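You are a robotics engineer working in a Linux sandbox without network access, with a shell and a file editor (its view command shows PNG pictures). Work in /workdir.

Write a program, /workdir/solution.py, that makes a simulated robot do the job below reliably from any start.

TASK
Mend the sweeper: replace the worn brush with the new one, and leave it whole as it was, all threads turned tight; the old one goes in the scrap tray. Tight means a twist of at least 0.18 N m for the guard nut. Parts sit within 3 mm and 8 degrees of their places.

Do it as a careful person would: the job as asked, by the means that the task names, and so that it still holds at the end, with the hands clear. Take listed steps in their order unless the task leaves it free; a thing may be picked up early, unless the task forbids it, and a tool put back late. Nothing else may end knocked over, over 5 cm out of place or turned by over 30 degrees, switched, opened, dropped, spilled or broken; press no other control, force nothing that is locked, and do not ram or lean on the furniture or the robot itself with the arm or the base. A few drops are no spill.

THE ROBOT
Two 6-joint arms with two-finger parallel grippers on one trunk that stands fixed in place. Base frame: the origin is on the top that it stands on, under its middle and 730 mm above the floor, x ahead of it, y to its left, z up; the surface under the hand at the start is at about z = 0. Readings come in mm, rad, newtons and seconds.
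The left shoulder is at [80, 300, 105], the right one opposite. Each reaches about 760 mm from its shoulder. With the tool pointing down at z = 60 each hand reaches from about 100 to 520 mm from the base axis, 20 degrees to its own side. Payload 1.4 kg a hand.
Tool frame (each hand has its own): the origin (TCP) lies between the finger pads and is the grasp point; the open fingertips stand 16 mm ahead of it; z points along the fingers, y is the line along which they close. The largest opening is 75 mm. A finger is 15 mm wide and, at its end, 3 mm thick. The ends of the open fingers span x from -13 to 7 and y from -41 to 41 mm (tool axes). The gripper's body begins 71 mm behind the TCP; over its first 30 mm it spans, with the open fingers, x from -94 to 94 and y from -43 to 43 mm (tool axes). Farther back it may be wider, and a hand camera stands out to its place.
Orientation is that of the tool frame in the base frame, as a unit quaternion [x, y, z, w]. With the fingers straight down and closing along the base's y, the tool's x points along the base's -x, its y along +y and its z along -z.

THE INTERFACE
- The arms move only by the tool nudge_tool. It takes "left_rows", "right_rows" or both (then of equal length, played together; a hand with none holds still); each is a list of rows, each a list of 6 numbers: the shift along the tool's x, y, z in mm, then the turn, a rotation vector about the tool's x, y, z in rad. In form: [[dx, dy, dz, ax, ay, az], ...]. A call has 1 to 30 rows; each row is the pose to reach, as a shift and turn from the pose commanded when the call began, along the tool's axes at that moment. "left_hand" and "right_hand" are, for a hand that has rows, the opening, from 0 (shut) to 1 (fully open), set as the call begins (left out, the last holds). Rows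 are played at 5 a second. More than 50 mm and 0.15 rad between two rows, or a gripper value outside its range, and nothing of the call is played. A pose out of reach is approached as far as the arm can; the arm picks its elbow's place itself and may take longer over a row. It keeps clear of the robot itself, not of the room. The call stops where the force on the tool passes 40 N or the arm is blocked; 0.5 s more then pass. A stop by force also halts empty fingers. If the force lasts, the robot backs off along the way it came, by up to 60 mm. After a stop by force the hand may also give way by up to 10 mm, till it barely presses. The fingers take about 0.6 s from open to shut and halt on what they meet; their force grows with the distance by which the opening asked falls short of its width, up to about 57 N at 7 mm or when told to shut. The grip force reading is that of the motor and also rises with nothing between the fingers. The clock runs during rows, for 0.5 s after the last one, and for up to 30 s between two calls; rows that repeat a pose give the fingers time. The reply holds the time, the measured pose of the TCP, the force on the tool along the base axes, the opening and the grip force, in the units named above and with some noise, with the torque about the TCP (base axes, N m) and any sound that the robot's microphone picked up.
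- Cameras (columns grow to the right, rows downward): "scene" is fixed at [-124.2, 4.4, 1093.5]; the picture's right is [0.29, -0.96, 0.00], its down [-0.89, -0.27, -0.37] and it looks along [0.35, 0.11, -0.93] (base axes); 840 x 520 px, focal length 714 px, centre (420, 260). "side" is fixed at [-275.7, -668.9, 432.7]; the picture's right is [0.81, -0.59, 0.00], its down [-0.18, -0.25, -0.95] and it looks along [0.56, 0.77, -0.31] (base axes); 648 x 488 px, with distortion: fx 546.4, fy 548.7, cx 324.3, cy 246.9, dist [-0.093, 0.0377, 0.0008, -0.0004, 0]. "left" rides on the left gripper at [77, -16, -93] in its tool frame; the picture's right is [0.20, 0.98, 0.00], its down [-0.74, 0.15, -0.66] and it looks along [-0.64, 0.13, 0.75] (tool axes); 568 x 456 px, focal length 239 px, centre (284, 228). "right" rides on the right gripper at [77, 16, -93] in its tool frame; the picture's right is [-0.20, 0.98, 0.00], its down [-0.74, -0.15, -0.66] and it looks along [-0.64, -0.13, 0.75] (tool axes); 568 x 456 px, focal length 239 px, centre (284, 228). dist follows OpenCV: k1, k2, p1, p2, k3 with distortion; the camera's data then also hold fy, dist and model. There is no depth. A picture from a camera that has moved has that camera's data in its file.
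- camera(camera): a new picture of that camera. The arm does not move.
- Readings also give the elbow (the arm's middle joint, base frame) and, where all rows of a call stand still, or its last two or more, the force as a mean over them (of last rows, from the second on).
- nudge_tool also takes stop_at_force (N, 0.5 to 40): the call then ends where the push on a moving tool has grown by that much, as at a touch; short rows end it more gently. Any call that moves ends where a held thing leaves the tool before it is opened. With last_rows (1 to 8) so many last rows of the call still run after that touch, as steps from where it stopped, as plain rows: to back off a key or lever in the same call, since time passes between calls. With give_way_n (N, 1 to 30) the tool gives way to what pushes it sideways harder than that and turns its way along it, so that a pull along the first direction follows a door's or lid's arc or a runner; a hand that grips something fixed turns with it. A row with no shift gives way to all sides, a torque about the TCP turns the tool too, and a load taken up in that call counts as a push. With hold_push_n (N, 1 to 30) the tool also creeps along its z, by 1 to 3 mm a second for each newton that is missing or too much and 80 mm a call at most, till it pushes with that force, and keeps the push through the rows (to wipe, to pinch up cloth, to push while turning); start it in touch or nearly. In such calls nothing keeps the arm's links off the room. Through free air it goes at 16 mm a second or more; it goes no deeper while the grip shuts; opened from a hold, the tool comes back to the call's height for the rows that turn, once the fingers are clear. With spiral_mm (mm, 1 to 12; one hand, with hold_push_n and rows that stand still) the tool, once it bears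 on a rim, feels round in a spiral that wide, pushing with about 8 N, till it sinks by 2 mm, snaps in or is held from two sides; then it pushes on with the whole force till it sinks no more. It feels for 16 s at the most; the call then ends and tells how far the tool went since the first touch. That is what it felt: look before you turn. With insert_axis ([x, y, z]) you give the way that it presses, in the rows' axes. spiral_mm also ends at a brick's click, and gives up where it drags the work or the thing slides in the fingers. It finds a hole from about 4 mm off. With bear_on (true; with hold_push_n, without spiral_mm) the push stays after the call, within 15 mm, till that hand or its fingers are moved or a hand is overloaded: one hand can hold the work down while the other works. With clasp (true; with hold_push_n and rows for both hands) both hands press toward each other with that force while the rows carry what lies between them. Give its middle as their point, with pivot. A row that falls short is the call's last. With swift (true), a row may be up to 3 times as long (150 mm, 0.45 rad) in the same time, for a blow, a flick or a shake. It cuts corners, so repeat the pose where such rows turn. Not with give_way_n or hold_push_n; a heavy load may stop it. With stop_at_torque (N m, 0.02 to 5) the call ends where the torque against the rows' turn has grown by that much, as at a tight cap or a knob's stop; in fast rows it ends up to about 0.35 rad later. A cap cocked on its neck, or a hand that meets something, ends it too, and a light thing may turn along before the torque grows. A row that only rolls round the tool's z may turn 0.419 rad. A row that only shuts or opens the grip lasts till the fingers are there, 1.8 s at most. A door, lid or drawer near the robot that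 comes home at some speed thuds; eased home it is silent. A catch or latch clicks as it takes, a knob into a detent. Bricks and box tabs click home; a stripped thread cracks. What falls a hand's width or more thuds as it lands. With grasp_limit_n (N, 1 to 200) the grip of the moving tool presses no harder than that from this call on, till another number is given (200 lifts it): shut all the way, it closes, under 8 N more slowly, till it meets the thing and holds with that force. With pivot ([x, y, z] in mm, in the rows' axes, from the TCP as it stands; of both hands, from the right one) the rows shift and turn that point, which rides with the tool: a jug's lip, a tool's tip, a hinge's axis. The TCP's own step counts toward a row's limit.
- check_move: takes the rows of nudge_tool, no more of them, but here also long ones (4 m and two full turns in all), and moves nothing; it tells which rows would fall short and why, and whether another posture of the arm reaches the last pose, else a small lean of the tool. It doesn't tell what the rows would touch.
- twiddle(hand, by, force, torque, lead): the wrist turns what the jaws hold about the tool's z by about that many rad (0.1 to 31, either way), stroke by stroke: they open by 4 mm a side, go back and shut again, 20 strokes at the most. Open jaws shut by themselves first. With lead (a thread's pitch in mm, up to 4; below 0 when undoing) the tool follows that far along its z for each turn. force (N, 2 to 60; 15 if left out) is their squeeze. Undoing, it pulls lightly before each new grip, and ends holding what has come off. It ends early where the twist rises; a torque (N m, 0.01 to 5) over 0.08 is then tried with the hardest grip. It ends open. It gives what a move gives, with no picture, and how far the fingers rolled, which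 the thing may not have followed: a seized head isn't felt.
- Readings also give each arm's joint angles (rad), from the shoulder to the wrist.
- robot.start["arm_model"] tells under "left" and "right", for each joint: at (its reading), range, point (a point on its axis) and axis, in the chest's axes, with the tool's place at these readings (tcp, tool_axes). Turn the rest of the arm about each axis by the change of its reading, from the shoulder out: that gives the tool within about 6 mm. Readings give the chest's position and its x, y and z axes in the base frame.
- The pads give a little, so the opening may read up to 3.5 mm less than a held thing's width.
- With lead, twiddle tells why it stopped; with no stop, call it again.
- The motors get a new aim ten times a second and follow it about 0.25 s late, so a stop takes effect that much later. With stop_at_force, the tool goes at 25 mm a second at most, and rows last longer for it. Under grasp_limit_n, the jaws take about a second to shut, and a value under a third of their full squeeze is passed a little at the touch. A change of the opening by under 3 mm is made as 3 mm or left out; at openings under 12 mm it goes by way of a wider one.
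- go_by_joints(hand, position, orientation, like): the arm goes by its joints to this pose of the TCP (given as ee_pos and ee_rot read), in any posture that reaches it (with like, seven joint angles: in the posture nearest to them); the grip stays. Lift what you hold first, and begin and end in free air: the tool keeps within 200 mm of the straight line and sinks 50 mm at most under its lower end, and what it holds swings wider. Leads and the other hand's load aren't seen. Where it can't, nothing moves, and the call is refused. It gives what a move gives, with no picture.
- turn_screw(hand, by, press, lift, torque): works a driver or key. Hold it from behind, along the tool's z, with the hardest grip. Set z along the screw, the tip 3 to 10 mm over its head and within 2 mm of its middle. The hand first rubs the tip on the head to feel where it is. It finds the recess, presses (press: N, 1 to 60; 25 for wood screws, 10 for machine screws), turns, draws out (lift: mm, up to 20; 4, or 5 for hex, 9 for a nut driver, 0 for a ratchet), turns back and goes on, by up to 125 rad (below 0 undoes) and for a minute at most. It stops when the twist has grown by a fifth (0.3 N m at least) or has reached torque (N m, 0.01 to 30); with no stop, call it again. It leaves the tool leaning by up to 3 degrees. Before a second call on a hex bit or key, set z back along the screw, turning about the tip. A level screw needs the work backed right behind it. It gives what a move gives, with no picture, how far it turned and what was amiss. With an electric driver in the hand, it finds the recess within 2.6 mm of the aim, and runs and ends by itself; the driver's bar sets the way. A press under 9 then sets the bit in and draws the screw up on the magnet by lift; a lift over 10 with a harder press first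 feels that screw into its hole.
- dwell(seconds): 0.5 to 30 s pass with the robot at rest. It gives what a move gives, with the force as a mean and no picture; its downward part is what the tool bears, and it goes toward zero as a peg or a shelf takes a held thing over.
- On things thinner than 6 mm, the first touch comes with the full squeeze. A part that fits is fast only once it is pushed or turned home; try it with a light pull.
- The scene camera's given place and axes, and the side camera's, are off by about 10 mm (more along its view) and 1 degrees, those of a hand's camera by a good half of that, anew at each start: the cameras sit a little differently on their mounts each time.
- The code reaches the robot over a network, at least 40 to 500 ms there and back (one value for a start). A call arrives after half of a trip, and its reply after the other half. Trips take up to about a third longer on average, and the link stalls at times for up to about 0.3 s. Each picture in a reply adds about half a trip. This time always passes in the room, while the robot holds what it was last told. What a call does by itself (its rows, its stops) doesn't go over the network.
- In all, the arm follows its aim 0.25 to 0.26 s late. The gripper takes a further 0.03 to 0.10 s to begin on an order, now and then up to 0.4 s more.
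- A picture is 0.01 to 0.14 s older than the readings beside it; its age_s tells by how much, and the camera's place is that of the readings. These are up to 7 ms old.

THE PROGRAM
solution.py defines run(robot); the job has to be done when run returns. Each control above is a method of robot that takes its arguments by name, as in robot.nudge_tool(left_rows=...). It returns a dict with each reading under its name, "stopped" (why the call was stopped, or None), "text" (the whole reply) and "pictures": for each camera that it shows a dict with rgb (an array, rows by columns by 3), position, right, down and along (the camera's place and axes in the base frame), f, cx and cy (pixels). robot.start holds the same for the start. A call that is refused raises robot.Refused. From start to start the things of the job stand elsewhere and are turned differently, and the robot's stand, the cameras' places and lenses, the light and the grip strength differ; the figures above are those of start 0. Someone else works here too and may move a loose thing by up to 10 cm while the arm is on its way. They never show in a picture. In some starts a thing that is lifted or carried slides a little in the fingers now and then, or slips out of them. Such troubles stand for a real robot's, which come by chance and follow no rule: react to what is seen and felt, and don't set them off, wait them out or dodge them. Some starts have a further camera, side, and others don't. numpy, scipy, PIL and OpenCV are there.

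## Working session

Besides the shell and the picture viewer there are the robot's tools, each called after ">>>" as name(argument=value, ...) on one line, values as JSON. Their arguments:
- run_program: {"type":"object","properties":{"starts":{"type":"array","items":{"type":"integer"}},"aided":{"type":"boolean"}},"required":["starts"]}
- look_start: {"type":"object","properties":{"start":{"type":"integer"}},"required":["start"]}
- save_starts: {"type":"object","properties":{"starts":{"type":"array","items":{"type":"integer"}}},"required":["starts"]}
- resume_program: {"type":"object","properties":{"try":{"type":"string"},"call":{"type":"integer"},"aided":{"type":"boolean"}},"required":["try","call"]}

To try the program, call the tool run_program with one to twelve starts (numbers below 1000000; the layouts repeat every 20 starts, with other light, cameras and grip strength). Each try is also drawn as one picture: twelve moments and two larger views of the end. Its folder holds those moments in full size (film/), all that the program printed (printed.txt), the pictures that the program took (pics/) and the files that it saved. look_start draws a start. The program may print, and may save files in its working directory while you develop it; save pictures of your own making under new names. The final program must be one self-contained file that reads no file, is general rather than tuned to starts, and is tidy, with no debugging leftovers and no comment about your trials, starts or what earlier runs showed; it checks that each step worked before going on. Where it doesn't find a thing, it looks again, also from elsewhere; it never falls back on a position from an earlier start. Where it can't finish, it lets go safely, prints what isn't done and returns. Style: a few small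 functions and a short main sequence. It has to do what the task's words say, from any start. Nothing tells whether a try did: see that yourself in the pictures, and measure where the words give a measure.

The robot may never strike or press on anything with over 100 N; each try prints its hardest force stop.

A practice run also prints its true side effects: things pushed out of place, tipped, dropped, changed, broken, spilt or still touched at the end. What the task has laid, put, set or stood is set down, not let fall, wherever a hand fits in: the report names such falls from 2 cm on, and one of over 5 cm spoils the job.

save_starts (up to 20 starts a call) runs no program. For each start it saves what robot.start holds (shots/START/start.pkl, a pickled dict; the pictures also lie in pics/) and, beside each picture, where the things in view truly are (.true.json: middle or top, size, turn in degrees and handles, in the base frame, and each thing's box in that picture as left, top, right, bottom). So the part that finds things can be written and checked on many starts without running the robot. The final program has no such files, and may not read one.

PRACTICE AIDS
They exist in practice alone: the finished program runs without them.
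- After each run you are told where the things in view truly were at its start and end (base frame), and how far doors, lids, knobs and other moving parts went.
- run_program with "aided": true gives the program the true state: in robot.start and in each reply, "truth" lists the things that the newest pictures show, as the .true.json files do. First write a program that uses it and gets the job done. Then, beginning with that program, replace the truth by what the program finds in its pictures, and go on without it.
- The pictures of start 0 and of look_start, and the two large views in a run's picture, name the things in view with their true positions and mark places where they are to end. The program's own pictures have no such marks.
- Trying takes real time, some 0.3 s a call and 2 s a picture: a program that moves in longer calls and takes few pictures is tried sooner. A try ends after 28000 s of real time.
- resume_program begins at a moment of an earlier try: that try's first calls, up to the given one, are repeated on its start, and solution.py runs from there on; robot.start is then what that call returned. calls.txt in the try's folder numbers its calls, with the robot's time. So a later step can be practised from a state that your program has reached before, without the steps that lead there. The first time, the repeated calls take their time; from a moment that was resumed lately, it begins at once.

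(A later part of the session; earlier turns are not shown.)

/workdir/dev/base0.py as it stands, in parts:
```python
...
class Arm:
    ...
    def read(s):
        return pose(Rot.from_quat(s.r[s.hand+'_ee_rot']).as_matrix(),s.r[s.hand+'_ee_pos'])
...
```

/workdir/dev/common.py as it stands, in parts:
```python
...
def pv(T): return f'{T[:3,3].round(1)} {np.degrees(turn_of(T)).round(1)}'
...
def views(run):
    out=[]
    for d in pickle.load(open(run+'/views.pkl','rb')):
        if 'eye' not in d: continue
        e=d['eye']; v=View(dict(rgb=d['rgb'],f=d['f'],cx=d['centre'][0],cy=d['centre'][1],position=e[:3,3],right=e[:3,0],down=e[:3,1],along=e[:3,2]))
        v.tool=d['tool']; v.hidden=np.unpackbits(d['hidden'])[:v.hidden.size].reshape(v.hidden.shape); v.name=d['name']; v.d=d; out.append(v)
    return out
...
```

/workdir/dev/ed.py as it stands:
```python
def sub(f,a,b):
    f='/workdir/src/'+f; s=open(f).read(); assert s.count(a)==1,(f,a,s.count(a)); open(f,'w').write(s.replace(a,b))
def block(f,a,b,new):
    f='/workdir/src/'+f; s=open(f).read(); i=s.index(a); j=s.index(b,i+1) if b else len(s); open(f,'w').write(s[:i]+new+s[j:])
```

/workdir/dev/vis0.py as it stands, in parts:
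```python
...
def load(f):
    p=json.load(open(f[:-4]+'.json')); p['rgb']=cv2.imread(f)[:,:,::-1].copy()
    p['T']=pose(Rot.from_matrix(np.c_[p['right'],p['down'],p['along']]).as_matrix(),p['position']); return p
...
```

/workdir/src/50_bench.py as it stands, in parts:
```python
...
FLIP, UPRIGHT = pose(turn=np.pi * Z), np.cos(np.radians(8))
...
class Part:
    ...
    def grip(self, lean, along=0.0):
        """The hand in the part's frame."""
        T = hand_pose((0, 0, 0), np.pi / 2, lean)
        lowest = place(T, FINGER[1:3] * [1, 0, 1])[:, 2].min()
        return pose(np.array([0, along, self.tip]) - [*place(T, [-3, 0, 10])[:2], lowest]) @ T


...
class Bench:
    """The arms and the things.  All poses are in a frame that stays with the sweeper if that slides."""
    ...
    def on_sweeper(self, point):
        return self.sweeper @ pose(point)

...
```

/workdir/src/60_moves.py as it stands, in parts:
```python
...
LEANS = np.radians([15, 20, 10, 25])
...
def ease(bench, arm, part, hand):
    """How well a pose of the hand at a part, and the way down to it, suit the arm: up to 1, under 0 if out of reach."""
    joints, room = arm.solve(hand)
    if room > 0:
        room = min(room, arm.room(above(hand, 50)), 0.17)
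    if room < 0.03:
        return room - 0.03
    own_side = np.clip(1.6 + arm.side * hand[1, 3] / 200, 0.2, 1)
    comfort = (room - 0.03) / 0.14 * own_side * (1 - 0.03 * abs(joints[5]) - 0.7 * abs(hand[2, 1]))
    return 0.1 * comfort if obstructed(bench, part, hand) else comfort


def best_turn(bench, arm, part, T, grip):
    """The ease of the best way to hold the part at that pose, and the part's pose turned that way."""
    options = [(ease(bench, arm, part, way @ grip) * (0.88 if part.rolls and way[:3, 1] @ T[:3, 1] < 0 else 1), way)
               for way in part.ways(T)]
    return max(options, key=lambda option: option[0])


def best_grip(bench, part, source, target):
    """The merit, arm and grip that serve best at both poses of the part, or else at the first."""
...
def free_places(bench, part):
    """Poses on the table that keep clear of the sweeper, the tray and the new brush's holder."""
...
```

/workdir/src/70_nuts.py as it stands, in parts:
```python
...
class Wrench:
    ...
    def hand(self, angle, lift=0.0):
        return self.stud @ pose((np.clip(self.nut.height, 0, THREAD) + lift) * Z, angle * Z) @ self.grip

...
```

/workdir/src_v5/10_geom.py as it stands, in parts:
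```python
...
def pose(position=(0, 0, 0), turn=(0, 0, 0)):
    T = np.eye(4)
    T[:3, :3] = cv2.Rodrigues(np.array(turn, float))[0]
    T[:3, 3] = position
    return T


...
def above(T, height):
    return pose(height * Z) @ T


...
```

```bash
cd /workdir && python3 - <<'E'
exec(open('dev/ed.py').read())
sub('60_moves.py','''    own_side = np.clip(1.6 + arm.side * hand[1, 3] / 200, 0.2, 1)
''','''    own_side = min(2.2 + arm.side * hand[1, 3] / 80, 1)
''')
sub('60_moves.py','''    if room < 0.03:
        return room - 0.03
''','''    if room < 0.03:
        return room - 0.03
''')
E
cat > dev/t_grip.py <<'E'
exec(open('dev/common.py').read())
import types
st=pickle.load(open('shots/6/start.pkl','rb'))
for run in ('017_start106','016_start86','015_start86','015_start66','014_start86','013_start66','012_start46'):
    try: D=pickle.load(open(f'runs/{run}/views.pkl','rb'))
    except Exception as e: print(run,e); continue
    s=[d for d in D if d['name']=='state take off the guard']
    if not s: continue
    s=s[0]
    b=Bench(types.SimpleNamespace(start=st)); b.sweeper=s['S']; b.sure=True
    for p in b.parts: p.pose=s['parts'][p.name]; p.sure=s['sure'][p.name]
    for a,d in zip(b.arms,s['arms']): a.error=d['error']
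    b.tray.pose=b.on_sweeper((-90,320,15)); tgt=above(b.tray.pose,6); part=b.worn
    print(run)
    for arm in b.arms:
      for along in (0,-20,50):
        o=[]
        for lean in LEANS:
          for flip in (pose(),FLIP):
            g=flip@part.grip(lean,along); o.append((round(best_turn(b,arm,part,part.pose,g)[0],2),round(best_turn(b,arm,part,tgt,g)[0],2),round(np.degrees(lean))))
        print('  ',arm.name,along,[tuple(map(float,x)) for x in sorted(o,reverse=True)[:4]])
    m,arm,g=best_grip(b,part,part.pose,tgt); print('  best',m,arm.name,pv(g))
    if run.startswith('017'):
      g=part.grip(LEANS[0])
      for T in free_places(b,part):
        e=max(best_turn(b,b.right,part,T,f@g)[0] for f in (pose(),FLIP)); m,a,_=best_grip(b,part,T,tgt)
        print('    ',T[:2,3].round(),round(e,2),round(m,2),a.name)
E
python3 dev/t_grip.py
```

```text
017_start106
   left 0 [(0.08, 0.96, 25.0), (0.08, 0.96, 20.0), (0.07, 0.96, 15.0), (0.07, 0.85, 25.0)]
   left -20 [(0.26, 0.96, 20.0), (0.23, 0.85, 20.0), (0.09, 0.96, 25.0), (0.08, 0.96, 15.0)]
   left 50 [(0.03, 0.97, 25.0), (0.03, 0.85, 25.0), (0.02, 0.97, 20.0), (0.01, 0.94, 20.0)]
   right 0 [(0.97, -0.32, 25.0), (0.97, -0.32, 20.0), (0.97, -0.91, 15.0), (0.87, -0.91, 10.0)]
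   right -20 [(0.97, -0.16, 15.0), (0.96, -0.15, 25.0), (0.96, -0.15, 20.0), (0.95, -0.91, 10.0)]
   right 50 [(0.97, -0.7, 15.0), (0.97, -0.91, 25.0), (0.97, -0.91, 20.0), (0.87, -0.59, 10.0)]
  best 0.38663059356890483 right [-0.  -5.5 10.4] [-119.3  119.3   15.7]
     [398. 391.] -0.91 1.01 left
     [ 224. -344.] 0.93 0.37 right
     [ 230. -300.] 0.92 0.37 right
     [ 220. -242.] 0.95 0.38 right
     [ 180. -180.] 0.95 0.38 right
     [ 118. -140.] 0.95 0.51 left
     [ 398. -391.] 0.95 0.38 right
016_start86
   left 0 [(0.08, 0.96, 25.0), (0.08, 0.96, 20.0), (0.07, 0.96, 15.0), (0.07, 0.85, 25.0)]
   left -20 [(0.79, 0.96, 15.0), (0.69, 0.85, 15.0), (0.27, 0.96, 20.0), (0.24, 0.85, 20.0)]
   left 50 [(0.03, 0.97, 25.0), (0.03, 0.85, 25.0), (0.02, 0.97, 20.0), (0.02, 0.94, 20.0)]
   right 0 [(0.97, -0.33, 25.0), (0.97, -0.34, 20.0), (0.97, -0.91, 15.0), (0.89, -0.91, 10.0)]
   right -20 [(0.97, -0.17, 15.0), (0.97, -0.91, 10.0), (0.96, -0.16, 25.0), (0.96, -0.17, 20.0)]
   right 50 [(0.97, -0.7, 15.0), (0.97, -0.91, 25.0), (0.97, -0.91, 20.0), (0.87, -0.59, 10.0)]
  best 0.7529516163786036 left [ 0.  25.5 10.4] [119.3 119.3 -15.7]
015_start86
   left 0 [(0.08, 0.96, 25.0), (0.08, 0.96, 20.0), (0.07, 0.96, 15.0), (0.07, 0.85, 25.0)]
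   left -20 [(0.79, 0.96, 15.0), (0.69, 0.85, 15.0), (0.25, 0.96, 20.0), (0.22, 0.85, 20.0)]
   left 50 [(0.03, 0.97, 25.0), (0.03, 0.85, 25.0), (0.02, 0.97, 20.0), (0.02, 0.94, 20.0)]
   right 0 [(0.97, -0.33, 25.0), (0.97, -0.34, 20.0), (0.97, -0.91, 15.0), (0.87, -0.91, 10.0)]
   right -20 [(0.97, -0.18, 15.0), (0.96, -0.16, 25.0), (0.96, -0.17, 20.0), (0.95, -0.91, 10.0)]
   right 50 [(0.97, -0.7, 15.0), (0.97, -0.91, 25.0), (0.97, -0.91, 20.0), (0.87, -0.59, 10.0)]
  best 0.7530059081870056 left [ 0.  25.5 10.4] [119.3 119.3 -15.7]
015_start66
   left 0 [(0.08, 0.96, 25.0), (0.08, 0.96, 20.0), (0.07, 0.96, 15.0), (0.07, 0.85, 25.0)]
   left -20 [(0.32, 0.96, 20.0), (0.28, 0.85, 20.0), (0.09, 0.96, 25.0), (0.08, 0.96, 15.0)]
   left 50 [(0.03, 0.97, 25.0), (0.03, 0.85, 25.0), (0.02, 0.97, 20.0), (0.02, 0.94, 20.0)]
   right 0 [(0.97, -0.33, 25.0), (0.97, -0.34, 20.0), (0.97, -0.91, 15.0), (0.89, -0.91, 10.0)]
   right -20 [(0.97, -0.17, 15.0), (0.97, -0.91, 10.0), (0.96, -0.16, 25.0), (0.96, -0.17, 20.0)]
   right 50 [(0.97, -0.7, 15.0), (0.97, -0.91, 25.0), (0.97, -0.91, 20.0), (0.87, -0.59, 10.0)]
  best 0.386651450759111 right [-0.  -5.5 10.4] [-119.3  119.3   15.7]
014_start86
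   left 0 [(0.08, 0.96, 25.0), (0.08, 0.96, 20.0), (0.07, 0.96, 15.0), (0.07, 0.85, 25.0)]
   left -20 [(0.79, 0.96, 15.0), (0.69, 0.85, 15.0), (0.2, 0.96, 20.0), (0.18, 0.85, 20.0)]
   left 50 [(0.03, 0.97, 25.0), (0.03, 0.85, 25.0), (0.02, 0.97, 20.0), (0.01, 0.94, 20.0)]
   right 0 [(0.97, -0.33, 25.0), (0.97, -0.34, 20.0), (0.97, -0.91, 15.0), (0.89, -0.91, 10.0)]
   right -20 [(0.97, -0.18, 15.0), (0.97, -0.91, 10.0), (0.96, -0.16, 25.0), (0.96, -0.17, 20.0)]
   right 50 [(0.97, -0.7, 15.0), (0.97, -0.91, 25.0), (0.97, -0.91, 20.0), (0.87, -0.59, 10.0)]
  best 0.7530979666521164 left [ 0.  25.5 10.4] [119.3 119.3 -15.7]
013_start66
   left 0 [(0.08, 0.96, 25.0), (0.08, 0.96, 20.0), (0.07, 0.96, 15.0), (0.07, 0.85, 25.0)]
   left -20 [(0.32, 0.96, 20.0), (0.28, 0.85, 20.0), (0.09, 0.96, 25.0), (0.08, 0.96, 15.0)]
   left 50 [(0.03, 0.97, 25.0), (0.03, 0.85, 25.0), (0.02, 0.97, 20.0), (0.02, 0.94, 20.0)]
   right 0 [(0.97, -0.32, 25.0), (0.97, -0.33, 20.0), (0.97, -0.91, 15.0), (0.9, -0.91, 10.0)]
   right -20 [(0.97, -0.17, 15.0), (0.97, -0.91, 10.0), (0.96, -0.15, 25.0), (0.96, -0.16, 20.0)]
   right 50 [(0.97, -0.7, 15.0), (0.97, -0.91, 25.0), (0.97, -0.91, 20.0), (0.87, -0.59, 10.0)]
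  best 0.3866330686733013 right [-0.  -5.5 10.4] [-119.3  119.3   15.7]
012_start46
   left 0 [(0.08, 0.96, 25.0), (0.08, 0.96, 20.0), (0.07, 0.96, 15.0), (0.07, 0.85, 25.0)]
   left -20 [(0.3, 0.96, 20.0), (0.26, 0.85, 20.0), (0.09, 0.96, 25.0), (0.08, 0.96, 15.0)]
   left 50 [(0.03, 0.97, 25.0), (0.03, 0.85, 25.0), (0.02, 0.97, 20.0), (0.02, 0.94, 20.0)]
   right 0 [(0.97, -0.33, 25.0), (0.97, -0.33, 20.0), (0.97, -0.91, 15.0), (0.89, -0.91, 10.0)]
   right -20 [(0.97, -0.17, 15.0), (0.97, -0.91, 10.0), (0.96, -0.16, 25.0), (0.96, -0.16, 20.0)]
   right 50 [(0.97, -0.7, 15.0), (0.97, -0.91, 25.0), (0.97, -0.91, 20.0), (0.87, -0.59, 10.0)]
  best 0.38662702203076327 right [-0.  -5.5 10.4] [-119.3  119.3   15.7]
```

```bash
cd /workdir; wc -l src/*.py; cat src/60_moves.py; cat dev/t_grip.py
```

```text
   53 src/10_geom.py
  214 src/20_fit.py
   80 src/30_shapes.py
  196 src/40_arm.py
  244 src/50_bench.py
  338 src/60_moves.py
  129 src/70_nuts.py
   98 src/80_job.py
 1352 total
# ---------------------------------------------------------------- moving about and searching

CLEAR = 108.0
LEANS = np.radians([15, 20, 10, 25])
SPIRAL = [pose(turn=0.8 * i * Z)[:3, 0] * min(i / 5, (29 - i) / 2, 4.5) for i in range(30)]


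def lowest(arm, tool):
    """The height of the fingertips or of the load, whichever is lower, with the hand at that pose."""
    return min(tool[2, 3] - 16, *(place(tool @ arm.held, box(arm.load.half))[:, 2] if arm.load else [np.inf]))


def raised(arm, T, level):
    """The hand over that pose with nothing below the level, tipped outwards if it is out of reach otherwise."""
    for tip in np.radians(np.arange(0, 30, 3)):
        goal = frame(T[:3, 3], (pose(turn=tip * unit(np.cross(T[:3, 3] - arm.pivots[0], Z))) @ T)[:3, :3])
        goal = above(goal, level - lowest(arm, goal))
        if arm.room(goal) > 0.02:
            return goal
    return above(T, level - lowest(arm, T))


def travel(bench, arm, goal, opening=None):
    """Up, across and down, no higher than the way needs."""
    here = arm.true_pose()
    level = max(lowest(arm, here), lowest(arm, goal))
    if apart(goal, here) > 30 or norm(step_between(here, goal)[3:]) > 0.5:
        level = CLEAR if not arm.load else CLEAR - 6 if bench.over_deck(here) and bench.over_deck(goal) else CLEAR + 6
    level = min(level, CLEAR + 6)
    if lowest(arm, here) < level - 4:
        arm.go(raised(arm, here, level), pace=15)
    if lowest(arm, goal) < level - 4:
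        arm.go(raised(arm, goal, level), opening)
        arm.go(goal, pace=8)
    else:
        arm.go(goal, opening)


def home_pose(arm):
    return hand_pose(arm.pivots[0] * [1, 1, 0] + [150, 35 * arm.side, 170], 0, np.radians(8))


def go_home(bench, arm):
    if apart(arm.true_pose(), home_pose(arm)) > 30 or arm.true_pose()[2, 3] < 140:
        travel(bench, arm, home_pose(arm))


def make_way_for(bench, arm):
    for other in bench.arms:
        if other is not arm:
            go_home(bench, other)
    bench.busy = arm


def lookout(arm, point, close=False):
    """A pose of the hand from which its camera looks at that point."""
    foot = arm.pivots[0] * [1, 1, 0]
    way = point * [1, 1, 0] - foot
    reach, height = (np.clip(norm(way), 140, 440), 145) if close else (np.clip(norm(way) - 100, 140, 340), 170)
    return hand_pose(foot + unit(way) * reach + height * Z, np.arctan2(way[1], way[0]), np.radians(14))


def lookouts(arm):
    """Poses from which the camera sees, bit by bit, all that the arm can reach."""
    ways = [(240, 0), (350, 0), (420, -0.7), (420, -1.3), (240, -1.3), (240, -0.7), (240, 0.7), (400, 0.6)]
    return [lookout(arm, arm.pivots[0] + reach * pose(turn=turn * arm.side * Z)[:3, 0]) for reach, turn in ways]


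def find_sweeper(bench):
    """Finds it in the overview or from a lookout, then takes its place from close by."""
    arm = bench.busy
    for each in bench.arms:
        go_home(bench, each)
    spotted = bench.spot_sweeper(View(bench.robot.camera(camera="scene")["pictures"]["scene"]))
    for goal in lookouts(arm)[1:]:
        arm.go(lookout(arm, bench.sweeper[:3, 3]) if spotted else goal)
        from_near, spotted = spotted, bench.spot_sweeper(arm.situate(View(arm.shot())))
        if from_near and spotted:
            bench.sure = True
            return bench.look(arm)
    raise Trouble("the sweeper wasn't found")


def find(bench, part, first=None):
    """Unless the part's place is known, searches for it: where it was last, then all over the table."""
    if part.sure:
        return
    for arm in sorted(bench.arms, key=lambda arm: arm is not (first or bench.busy)):
        make_way_for(bench, arm)
        near = [] if part.pose is None else [lookout(arm, part.pose[:3, 3], close) for close in (False, True)]
        for goal in [goal for goal in near if arm.room(goal) > 0] + lookouts(arm):
            travel(bench, arm, goal, 75)
            if bench.locate(bench.look(arm), part):
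                return
    raise Trouble(f"the {part.name} wasn't found")


# ---------------------------------------------------------------- picking up and putting down

def obstructed(bench, part, hand):
    """Whether the open hand would meet the sweeper, another part, or something that it has met before."""
    points = place(hand, np.vstack([finger_points(FINGER, part.opening, side) for side in (1, -1)]))
    body = place(hand, corners(20, 0, -71, 72, 40))
    radius, body_radius = (norm((p - bench.sweeper[:3, 3])[:, :2], axis=1) for p in (points, body))
    things = [(other.pose, other.half) for other in bench.parts if other.sure and other is not part]
    things += [(bench.on_sweeper(point), half) for point, half in FIXTURES]
    things += [(pose(part.pose[:3, 3] + offset), (6, 6, 9)) for offset in part.snags]
    return (any((body_radius < DECK_RADIUS + 25) & (body[:, 2] < 100))
            or any((radius > 100) & (radius < DECK_RADIUS + 7) & (points[:, 2] < DECK - 4))
            or any((abs(place(inv(T), points)) < np.add(half, [3, 3, 0])).all(1).any() for T, half in things))


def ease(bench, arm, part, hand):
    """How well a pose of the hand at a part, and the way down to it, suit the arm: up to 1, under 0 if out of reach."""
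    joints, room = arm.solve(hand)
    if room > 0:
        room = min(room, arm.room(above(hand, 50)), 0.17)
    if room < 0.03:
        return room - 0.03
    own_side = min(2.2 + arm.side * hand[1, 3] / 80, 1)
    comfort = (room - 0.03) / 0.14 * own_side * (1 - 0.03 * abs(joints[5]) - 0.7 * abs(hand[2, 1]))
    return 0.1 * comfort if obstructed(bench, part, hand) else comfort


def best_turn(bench, arm, part, T, grip):
    """The ease of the best way to hold the part at that pose, and the part's pose turned that way."""
    options = [(ease(bench, arm, part, way @ grip) * (0.88 if part.rolls and way[:3, 1] @ T[:3, 1] < 0 else 1), way)
               for way in part.ways(T)]
    return max(options, key=lambda option: option[0])


def best_grip(bench, part, source, target):
    """The merit, arm and grip that serve best at both poses of the part, or else at the first."""
    options = []
    for arm, (rank, lean), along, flip in product(bench.arms, enumerate(LEANS), part.alongs, (pose(), FLIP)[:2 - part.is_round]):
        grip = flip @ part.grip(lean, along)
        merit = best_turn(bench, arm, part, source, grip)[0]
        if merit > 0:
            merit = min(merit, 0.4 * merit + max(best_turn(bench, arm, part, target, grip)[0], 0) * 0.6)
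        options.append((merit * (1 - 0.035 * rank - min((along / 62) ** 2, 0.68) + 0.06 * (arm is bench.busy)), arm, grip))
    dbg('grip', part.name, [(round(o[0], 2), o[1].name[0], pv(o[2])) for o in sorted(options, key=lambda o: -o[0])[:1]])  #D
    return max(options, key=lambda option: option[0])


def reach_over(bench, arm, part, grip, gap):
    """Steers the open hand, by its pictures, to that height over the part.  A nut that leans shows badly from very near."""
    for _ in range(3):
        expected = best_turn(bench, arm, part, part.pose, grip)[1]
        try:
            travel(bench, arm, above(expected @ grip, gap), part.opening)
        except Trouble as trouble:
            part.decoys.append(expected)
            raise part.lost(f"wasn't reached: {trouble}")
        if gap < 40:
            arm.settle(above(expected @ grip, gap))
        view = bench.look(arm)
        if gap < 40 and part.askew():
            return
        if not bench.locate(view, part) or apart(part.pose, expected) > 40:
            part.decoys.append(expected)
            raise Trouble(f"the {part.name} wasn't where it had been")
        if apart(part.pose, expected) < gap / 5:
            return


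def close_on(bench, arm, part, grip, gap):
    """Lowers the open hand round the part and shuts it."""
    part.leans = part.askew()
    part.pose = best_turn(bench, arm, part, part.pose, grip)[1]
    hand = part.pose @ grip
    arm.go(above(hand, gap), wiggle=0.5)
    arm.go(hand, pace=3, shake=0.4, wiggle=0.4)
    if (arm.true_pose() - hand)[2, 3] > 5:
        part.snags += [place(hand, finger_points(FINGER[1:3].mean(0), part.opening, side)) - part.pose[:3, 3] for side in (1, -1)]
        raise part.lost("wasn't free for the fingers")
    arm.grip(part.width - 7)
    dbg('pick', part.name, arm.width, arm.squeeze, pv(inv(hand) @ arm.true_pose()))  #D
    if abs(arm.width - part.width) > 2.5:
        raise part.lost("wasn't between the fingers")


def pick(bench, part, target):
    """Takes the part, if possible in a grip that suits the target, and lifts it a little; gives the arm that holds it."""
    find(bench, part)
    merit, arm, grip = best_grip(bench, part, part.pose, target)
    if merit < 0:
        part.decoys.append(part.pose)
        raise part.lost("is out of reach")
    make_way_for(bench, arm)
    gap = part.half[2] - part.tip + 7
    reach_over(bench, arm, part, grip, 50)
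    if best_turn(bench, arm, part, part.pose, grip)[0] < 0.7 * merit:
        raise Trouble(f"the {part.name} needs another grip")
    reach_over(bench, arm, part, grip, gap)
    close_on(bench, arm, part, grip, gap)
    view = bench.look(arm)
    fit = Fit(view, part.outline, part.pose, [3, 3, 0.3 if bench.over_deck(part.pose) else 3, 0.006, 1e-4, 0.02], (8, 6, 4, 2.5, 2))
    arm.load, arm.held = part, inv(view.tool) @ (fit.pose if fit.share > 0.55 else part.pose)
    dbg('held', fit.count, round(fit.share, 2), pv(grip @ arm.held))  #D
    part.decoys, part.snags, part.fast = [], [], False
    part.origin = part.pose if part.origin is None else part.origin
    if arm.go(above(view.tool, gap + 8), pace=4, stop_at_force=14):
        part.fast = True
        raise arm.unload().lost("didn't come free")
    return arm


def carry(bench, arm, target, height):
    """Takes the load to that height over the target; gives the target turned as the arm will hold it."""
    target = best_turn(bench, arm, arm.load, target, inv(arm.held))[1]
    travel(bench, arm, above(target @ inv(arm.held), height))
    return target


def lower(arm):
    """Lowers the load till it bears on something."""
    for _ in range(6):
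        here = arm.true_pose()
        touched = arm.go(above(here, -min(40, lowest(arm, here) + 25)), pace=2, stop_at_force=4)
        dbg('  lower', touched, (here - arm.true_pose())[:3, 3].round(1))  #D
        if touched and (here - arm.true_pose())[2, 3] < 3:
            return
    raise Trouble(f"nothing bore the {arm.load.name}")


def let_go(arm):
    part = arm.unload()
    arm.grip(part.opening)
    arm.go(above(arm.true_pose(), 2 * part.half[2] + 12), pace=6)


def set_down(bench, arm, target, gap):
    target = carry(bench, arm, target, gap)
    bench.look(arm)
    arm.go(above(target @ inv(arm.held), gap), wiggle=0.6)
    lower(arm)
    dbg('set', arm.load.name, pv(inv(target) @ arm.true_pose() @ arm.held))  #D
    if (arm.true_pose() @ arm.held - target)[2, 3] > gap / 2 + 2:
        raise Trouble(f"something was in the way of the {arm.load.name}")
    let_go(arm)


def hover(bench, arm, target, height):
    """Brings the load to rest squarely over its place."""
    for _ in range(4):
        arm.settle(above(target @ inv(arm.held), height))
        bench.look(arm)
        dbg('hover', arm.load.name, pv(inv(target) @ arm.load.pose))  #D
        miss = arm.load.hull() - place(above(target, height), box(arm.load.half))
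        if norm(miss[:, :2], axis=1).max() < 1.2 and abs(miss[:, 2]).max() < 3:
            return


def seat(bench, arm, target, catch):
    """Feels the load into its place, over which it can catch at the height `catch`; tells whether it went in."""
    part, target = arm.load, carry(bench, arm, target, catch + 12)
    bench.look(arm)
    for depth, aside in [(5, 0 * X), (6.5, 0 * X), (6.5, 2 * X), (6.5, -2 * X), (6.5, 2 * Y), (6.5, -2 * Y)]:
        hover(bench, arm, pose(aside) @ target, catch + 5)
        goal = pose(aside) @ target @ inv(arm.held)
        arm.go(above(goal, catch - 1), pace=1.5, shake=0.4, wiggle=0.5)
        arm.follow([pose(shift) @ above(goal, catch - min(depth, 2 + i)) for i, shift in enumerate(SPIRAL)])
        arm.go(above(goal, catch - depth), wiggle=0.4)
        bench.look(arm)
        dbg('seat down', depth, aside, part.name, pv(inv(target) @ part.pose), arm.force)  #D
        if place(inv(target) @ part.pose, [part.half[1] * Y, -part.half[1] * Y])[:, 2].max() < catch - 1.7:
            arm.go(above(goal, -5), pace=2.5, shake=0.4, wiggle=0.5)
            bench.look(arm)
            dbg('seat home', part.name, pv(inv(target) @ part.pose), arm.force)  #D
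            if (part.pose - target)[2, 3] < 2:
                arm.go(above(goal, -1))
                let_go(arm)
                return True
    return False


def confirm(bench, view, part, target, leeway):
    """Checks in a picture that a part that was let go lies at the target."""
    part.pose = upright(part.pose)
    part.pose[2, 3] = target[2, 3]
    if not bench.locate(view, part) or apart(part.pose, target) > leeway or abs(part.pose - target)[2, 3] > 1.5 + leeway / 4:
        raise part.lost("didn't stay where it was put")


def lay_down(bench, arm, target):
    part = arm.load
    set_down(bench, arm, target, 20 if part.leans else 10)
    confirm(bench, bench.look(arm), part, target, 12)


def free_places(bench, part):
    """Poses on the table that keep clear of the sweeper, the tray and the new brush's holder."""
    holder = bench.new.pose if bench.new.origin is None else bench.new.origin
    things = [(T, half) for T, half in ((bench.tray.pose, bench.tray.half), (holder, bench.new.half)) if T is not None]
    for arm, reach, bearing in product(bench.arms, (170, 260, 350), np.radians([-15, 0, 20, 45, 70])):
        T = pose(arm.pivots[0] * [1, 1, 0] + part.half[2] * Z, -arm.side * bearing * Z) @ pose(reach * X)
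        points = place(T, grid(0, part.half[1] + 10, 10))
        gaps = [norm(np.maximum(abs(place(inv(at), points)) - half, 0)[..., :2], axis=-1).min() for at, half in things]
        if min(gaps, default=np.inf) > 60 and norm((points - bench.sweeper[:3, 3])[..., :2], axis=-1).min() > DECK_RADIUS + 55:
            yield T


def lay_aside(bench, arm, target):
    """Lays the load down where it can be taken again in a grip that suits the target."""
    part = arm.load
    ease_at = lambda T: best_turn(bench, arm, part, T, inv(arm.held))[0]
    if part.berth and ease_at(bench.on_sweeper(part.berth)) > 0.2:
        return lay_down(bench, arm, bench.on_sweeper(part.berth))
    stops = [T for T in free_places(bench, part) if ease_at(T) > 0.5]
    if not stops:
        raise Trouble(f"there is no room to lay the {part.name} down")
    lay_down(bench, arm, max(stops, key=lambda T: best_grip(bench, part, T, target)[0] + ease_at(T) - apart(T, part.pose) / 1800))


def fetch(bench, part, target):
    """Gives an arm that holds the part and can take it to the target, if need be by a second grip."""
    arm = bench.holder(part) or pick(bench, part, target)
    if best_turn(bench, arm, part, target, inv(arm.held))[0] > 0 and not part.leans:
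        return arm
    lay_aside(bench, arm, target)
    return pick(bench, part, target)


def park(bench, part):
    target = bench.on_sweeper(part.berth)
    lay_down(bench, fetch(bench, part, target), target)


def put_in(bench, part, catch, height=0.0):
    """Puts a part into its place in the sweeper, or to that height over it."""
    target = above(bench.on_sweeper(part.home), height)
    arm = fetch(bench, part, target)
    if not seat(bench, arm, target, catch):
        lay_aside(bench, arm, target)
        raise Trouble(f"the {part.name} didn't go into its place")
    confirm(bench, bench.look(arm), part, target, 3)


exec(open('dev/common.py').read())
import types
st=pickle.load(open('shots/6/start.pkl','rb'))
for run in ('017_start106','016_start86','015_start86','015_start66','014_start86','013_start66','012_start46'):
    try: D=pickle.load(open(f'runs/{run}/views.pkl','rb'))
    except Exception as e: print(run,e); continue
    s=[d for d in D if d['name']=='state take off the guard']
    if not s: continue
    s=s[0]
    b=Bench(types.SimpleNamespace(start=st)); b.sweeper=s['S']; b.sure=True
    for p in b.parts: p.pose=s['parts'][p.name]; p.sure=s['sure'][p.name]
    for a,d in zip(b.arms,s['arms']): a.error=d['error']
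    b.tray.pose=b.on_sweeper((-90,320,15)); tgt=above(b.tray.pose,6); part=b.worn
    print(run)
    for arm in b.arms:
      for along in (0,-20,50):
        o=[]
        for lean in LEANS:
          for flip in (pose(),FLIP):
            g=flip@part.grip(lean,along); o.append((round(best_turn(b,arm,part,part.pose,g)[0],2),round(best_turn(b,arm,part,tgt,g)[0],2),round(np.degrees(lean))))
        print('  ',arm.name,along,[tuple(map(float,x)) for x in sorted(o,reverse=True)[:4]])
    m,arm,g=best_grip(b,part,part.pose,tgt); print('  best',m,arm.name,pv(g))
    if run.startswith('017'):
      g=part.grip(LEANS[0])
      for T in free_places(b,part):
        e=max(best_turn(b,b.right,part,T,f@g)[0] for f in (pose(),FLIP)); m,a,_=best_grip(b,part,T,tgt)
        print('    ',T[:2,3].round(),round(e,2),round(m,2),a.name)
```

```bash
cd /workdir; cat src/80_job.py; cat src/40_arm.py
```

```text
# ---------------------------------------------------------------- the job

def survey(bench):
    for arm in bench.arms:
        arm.calibrate_camera(arm.shot())
        arm.go(home_pose(arm), 44)
        arm.calibrate_camera(arm.shot())
    find_sweeper(bench)
    for part in (bench.guard, bench.worn, *bench.nuts.values()):
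        part.pose, part.sure = bench.on_sweeper(part.home), True


def take_off_nut(bench, arm):
    if on_stud(bench, bench.nuts[arm]):
        unscrew(bench, arm)
    park(bench, bench.nuts[arm])


def scrap_worn_brush(bench):
    worn, tray = bench.worn, bench.tray
    in_tray = lambda: above(bench.at_rest(tray, tray.pose), 6)
    find(bench, tray, bench.left)
    arm = fetch(bench, worn, in_tray())
    travel(bench, arm, raised(arm, best_turn(bench, arm, worn, in_tray(), inv(arm.held))[1] @ inv(arm.held), 85))
    if not bench.locate(bench.look(arm), tray):
        raise tray.lost("wasn't where it had been")
    set_down(bench, arm, in_tray(), 25)
    view = bench.look(arm)
    bench.locate(view, tray)
    confirm(bench, view, worn, in_tray(), 38)


def put_in_new_brush(bench):
    find(bench, bench.new, bench.right)
    put_in(bench, bench.new, 22.5)


def put_on_nut(bench, arm):
    nut = bench.nuts[arm]
    if not on_stud(bench, nut):
        nut.height = THREAD
        put_in(bench, nut, 3, THREAD)
        nut.fast = True
    screw_down(bench, arm)


def free_hands(bench, keep_load=False):
    for arm in bench.arms:
        if arm.load and not keep_load:
            lower(arm)
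            part = arm.load
            let_go(arm)
            part.sure = False
        elif not arm.load and arm.squeeze > 8:
            arm.grip(arm.width + 12)


def withdraw(bench):
    free_hands(bench)
    for arm in bench.arms:
        go_home(bench, arm)


def persist(bench, step, *args):
    """Tries a step till it works, with a fresh grip after three failures in one; tells whether it did."""
    stuck = 0
    for _ in range(12):
        try:
            free_hands(bench, stuck < 3 or not bench.sure)
            if not bench.sure and step not in (survey, withdraw):
                find_sweeper(bench)
            step(bench, *args)
            return True
        except (Trouble, bench.robot.Refused) as trouble:
            stuck = stuck % 3 + 1 if any(arm.load for arm in bench.arms) else 0
            print(f"Trouble: {trouble}")
            dbg('TROUBLE', _N[0], trouble)  #D
    return False


def run(robot):
    bench = Bench(robot)
    steps = [("find the sweeper", survey),
             ("take off the left nut", take_off_nut, bench.left),
             ("take off the right nut", take_off_nut, bench.right),
             ("take off the guard", park, bench.guard),
             ("put the worn brush in the scrap tray", scrap_worn_brush),
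             ("put in the new brush", put_in_new_brush),
             ("put the guard back", put_in, bench.guard, 18),
             ("screw the right nut tight", put_on_nut, bench.right),
             ("screw the left nut tight", put_on_nut, bench.left)]
    bench, steps = dev_start(bench, steps)  #D
    while steps and persist(bench, *steps[0][1:]):
        state(bench, steps[0][0], len(steps) - 1)  #D
        steps.pop(0)
    if not persist(bench, withdraw):
        steps.append(("take the hands clear",))
    print("Not done: " + "; ".join(step[0] for step in steps) if steps else "The sweeper is mended.")
# ---------------------------------------------------------------- an arm

DOWN, TRUNK = np.diag([-1.0, 1.0, -1.0, 1.0]), 60.0
ERROR_SPREAD = np.r_[np.radians([1.2, 1.4, 1.4, 1.4, 1.2, 2.5]), 12, 12, 1.5, np.radians(1.5)]
ERROR_DRIFT = np.r_[np.radians([0.25, 0.15, 0.2, 0.2, 0.2, 0.2]), 0.4, 0.4, 0.3, np.radians(0.05)]
MOUNT_SLACK = [5, 5, 8, 0.006, 0.006, 0.008]
WIGGLE = np.outer([1, -0.85, 0.7, -0.6, 0.5, -0.4, 0.3, -0.2, 0.1, 0], np.radians([0.9, 0.9, 1.1, 1.45, 1.8, 1.8]))


class Trouble(Exception):
    """A step didn't work."""


def hand_pose(point, yaw, lean=0.0):
    """Fingers down at that point; lean tips them towards the yaw's direction."""
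    return pose(point, yaw * Z) @ pose(turn=-lean * Y) @ DOWN


def step_between(A, B):
    D = inv(A) @ B
    return np.r_[D[:3, 3], turn_of(D)]


class Arm:
    """Goals are true poses.  `error` holds the joints' offsets and the arm's misplacement (x, y, z, yaw),
    learnt from the hand camera's pictures of the sweeper; `aim` is the pose last commanded."""

    def __init__(self, robot, name):
        self.robot, self.name, self.side = robot, name, 1 if name == "left" else -1
        model, chest = robot.start["arm_model"][name], np.array(robot.start["chest position"])
        self.real = [i for i, axis in enumerate(model["axis"]) if norm(axis) > 0.5]
        self.rest, self.limits, self.axes, self.pivots = (
            np.array(model[key], float)[self.real] for key in ("at", "range", "axis", "point"))
        self.axes, self.pivots = unit(self.axes), self.pivots + chest
        self.rest_pose = frame(model["tcp"] + chest, np.array(model["tool_axes"]).T)
        self.error, self.doubt = np.zeros(10), np.diag(ERROR_SPREAD ** 2)
        self.load, self.held, self.sag = None, None, np.zeros(3)
        self.take(robot.start)
        self.aim = self.reading
        self.mount = self.given_mount = inv(self.reading) @ View(robot.start["pictures"][name]).eye
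        self.mount_fits, self.white = [], np.ones(3)

    def take(self, reply):
        get = lambda key: np.array(reply[f"{self.name}_{key}"], float)
        self.reading = pose(get("ee_pos"), Rotation.from_quat(get("ee_rot")).as_rotvec())
        self.joints, self.width = get("joint angles")[self.real], float(get("width"))
        self.twist, self.squeeze = get("ft_torque")[2], float(get("gripper_force"))
        self.force = get("ft_force")  #D

    def chain(self, joints):
        T, axes, pivots = np.eye(4), [], []
        for axis, pivot, angle in zip(self.axes, self.pivots, joints - self.rest):
            axes.append(T[:3, :3] @ axis)
            pivots.append(place(T, pivot))
            link = pose(turn=axis * angle)
            link[:3, 3] = pivot - link[:3, :3] @ pivot
            T = T @ link
        T = T @ self.rest_pose
        return T, np.hstack([np.cross(axes, T[:3, 3] - pivots), axes]).T

    def stand(self, error=None):
        error = self.error if error is None else error
        return pose(error[6:9], error[9] * Z)

    def true_pose(self, error=None):
        error = self.error if error is None else error
        return self.stand(error) @ self.chain(self.joints + error[:6])[0] @ inv(self.chain(self.joints)[0]) @ self.reading

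    def solve(self, goal):
        """Joint readings for a goal, and how far (rad) they are from any limit."""
        if goal[0, 3] < TRUNK:
            return self.rest, -1.0
        goal = inv(self.stand()) @ goal
        joints, way = self.rest.copy(), goal[:3, 3] - self.pivots[0]
        joints[0] += np.arctan2(way[1], way[0]) * self.axes[0, 2]
        across = inv(self.chain(joints)[0])[:3, :3] @ goal[:3, :3]
        roll = np.arctan2(across[1, 0] - across[0, 1], across[0, 0] + across[1, 1])
        joints[5] += roll * np.sign(self.axes[5] @ self.rest_pose[:3, 2])
        for _ in range(25):
            T, slope = self.chain(joints)
            miss = np.r_[goal[:3, 3] - T[:3, 3], cv2.Rodrigues(goal[:3, :3] @ T[:3, :3].T)[0].ravel()]
            if norm(miss[:3]) + 200 * norm(miss[3:]) < 0.02:
                joints = joints - self.error[:6]
                joints[5] = (joints[5] + np.pi) % (2 * np.pi) - np.pi
                room = np.minimum(joints - self.limits[:, 0], self.limits[:, 1] - joints)
                return joints, min(room.min(), 0.5 * room[2] - 0.1)
            step = np.linalg.solve(slope, miss)
            joints = joints + step * min(1, 0.4 / abs(step).max())
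        return joints, -1.0

    def room(self, *goals):
        return min(self.solve(goal)[1] for goal in goals)

    def joints_for(self, goal):
        joints, room = self.solve(goal)
        if room < -0.02:
            raise Trouble(f"the {self.name} arm can't reach {goal[:3, 3].round()}")
        return joints

    def play(self, aims, opening=None, **options):
        """Plays the aims, in short enough rows; tells whether a stop that was asked for ended them."""
        path, longest = [], 2.9 if options.get("swift") else 0.97
        for A, B in zip([self.aim, *aims], aims):
            step = step_between(A, B)
            n = int(max(norm(step[:3]) / 50, norm(step[3:]) / 0.15) / longest) + 1
            path += [A @ pose(*np.split(step * (i + 1) / n, 2)) for i in range(n)]
        if opening is not None:
            options[f"{self.name}_hand"] = float(np.clip(opening / 75, 0, 1))
        for i in range(0, len(path), 30):
            options[f"{self.name}_rows"] = [step_between(self.aim, aim).tolist() for aim in path[i:i + 30]]
            reply = self.robot.nudge_tool(**options)
            self.take(reply)
            fell_short = "out of reach" in reply["text"]
            self.aim = self.reading if reply["stopped"] or fell_short else path[i:i + 30][-1]
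            if self.load and (self.width < self.load.width - 4.5 or "left the tool" in str(reply["stopped"])):
                raise self.unload().lost("slipped out")
            if fell_short:
                raise Trouble(f"the {self.name} arm came to the end of its reach")
            if reply["stopped"] and not {"stop_at_force", "stop_at_torque"} & set(options):
                raise Trouble(f"the {self.name} arm {reply['stopped']}")
            if reply["stopped"]:
                return True
        return False

    def unload(self):
        part, self.load, self.sag = self.load, None, np.zeros(3)
        part.pose = upright(self.true_pose() @ self.held)
        return part

    def aim_for(self, joints):
        return pose(self.sag) @ self.chain(joints)[0]

    def follow(self, goals, opening=None, **options):
        return self.play([self.aim_for(self.joints_for(goal)) for goal in goals], opening, **options)

    def go(self, goal, opening=None, pace=20.0, shake=0.0, wiggle=0.0, **options):
        """Goes by the joints at that pace (mm a row).  A shake on the way and a fading wiggle at the end
        free them of their friction."""
        joints, here = self.joints_for(goal), pose(-self.sag) @ self.aim
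        end = self.chain(joints)[0]
        start = self.joints + np.linalg.solve(self.chain(self.joints)[1], np.r_[
            here[:3, 3] - self.reading[:3, 3], turn_of(here @ inv(self.reading))])
        n = int(max(norm(end[:3, 3] - here[:3, 3]), abs(joints - start).max() * 220) / pace) + 1
        aims = [self.aim_for(start + (joints - start) * i / n + shake * WIGGLE[0] * (-1) ** (n + 1 - i)) for i in range(1, n + 1)]
        for aim, level in zip(aims, np.linspace(here[2, 3], end[2, 3], n + 1)[1:] * (not shake)):
            aim[2, 3] = max(aim[2, 3], level)
        if wiggle:
            aims += [self.aim_for(joints + wiggle * row) for row in WIGGLE]
        return self.play(aims, opening, **options)

    def settle(self, goal):
        self.go(goal, pace=8, wiggle=1.0)
        self.note_sag()

    def note_sag(self):
        """Notes how far the arm, at rest in free air, hangs off its aim."""
        dbg('  settle', (self.aim - self.reading)[:3, 3].round(1), self.sag.round(1))  #D
        self.sag = self.sag + 0.6 * (np.clip((self.aim - self.reading)[:3, 3], -8, 8) - self.sag)

    def grip(self, opening):
        self.play([self.aim] * 4, opening)

    def shot(self):
        return self.robot.camera(camera=self.name)["pictures"][self.name]

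    def situate(self, view):
        view.tool, view.white = self.true_pose(), self.white
        view.eye = view.tool @ self.mount
        view.hidden = view.cover([place(view.tool, hull) for hull in hand_hulls(self.width)])
        return view

    def calibrate_camera(self, picture):
        """Finds the camera's true place on the hand from the outline of the fingers."""
        view, outline = View(picture), moved(inv(self.given_mount), fingers(self.width))
        fit = search(view, lambda eye: outline, view.eye, MOUNT_SLACK, 30)
        dbg('mount', self.name, fit.count, round(fit.share, 2), (fit.x * MOUNT_SLACK)[:3].round(1))  #D
        if fit.share > 0.6:
            self.mount_fits.append(fit)
            fits = self.mount_fits
            x = np.linalg.solve(sum(f.firmness for f in fits), sum(f.firmness @ f.x for f in fits)) * MOUNT_SLACK
            self.mount = self.given_mount @ inv(pose(x[:3], x[3:]))

    def learn(self, fit):
        """Updates the arm's error from a fit of a thing that is known to stand at the fit's guess."""
        def seen_at(error):
            return step_between(fit.guess, fit.view.tool @ inv(self.true_pose(error)) @ fit.guess) / fit.slack

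        here = seen_at(self.error)
        slope = np.array([(seen_at(self.error + 1e-3 * spread * e) - here) / (1e-3 * spread)
                          for spread, e in zip(ERROR_SPREAD, np.eye(10))]).T
        doubt = self.doubt + np.diag(ERROR_DRIFT ** 2)
        gain = doubt @ slope.T @ inv(slope @ doubt @ slope.T + 4 * inv(fit.firmness))
        self.error = self.error + gain @ (fit.x - here)
        self.doubt = doubt - gain @ slope @ doubt
```

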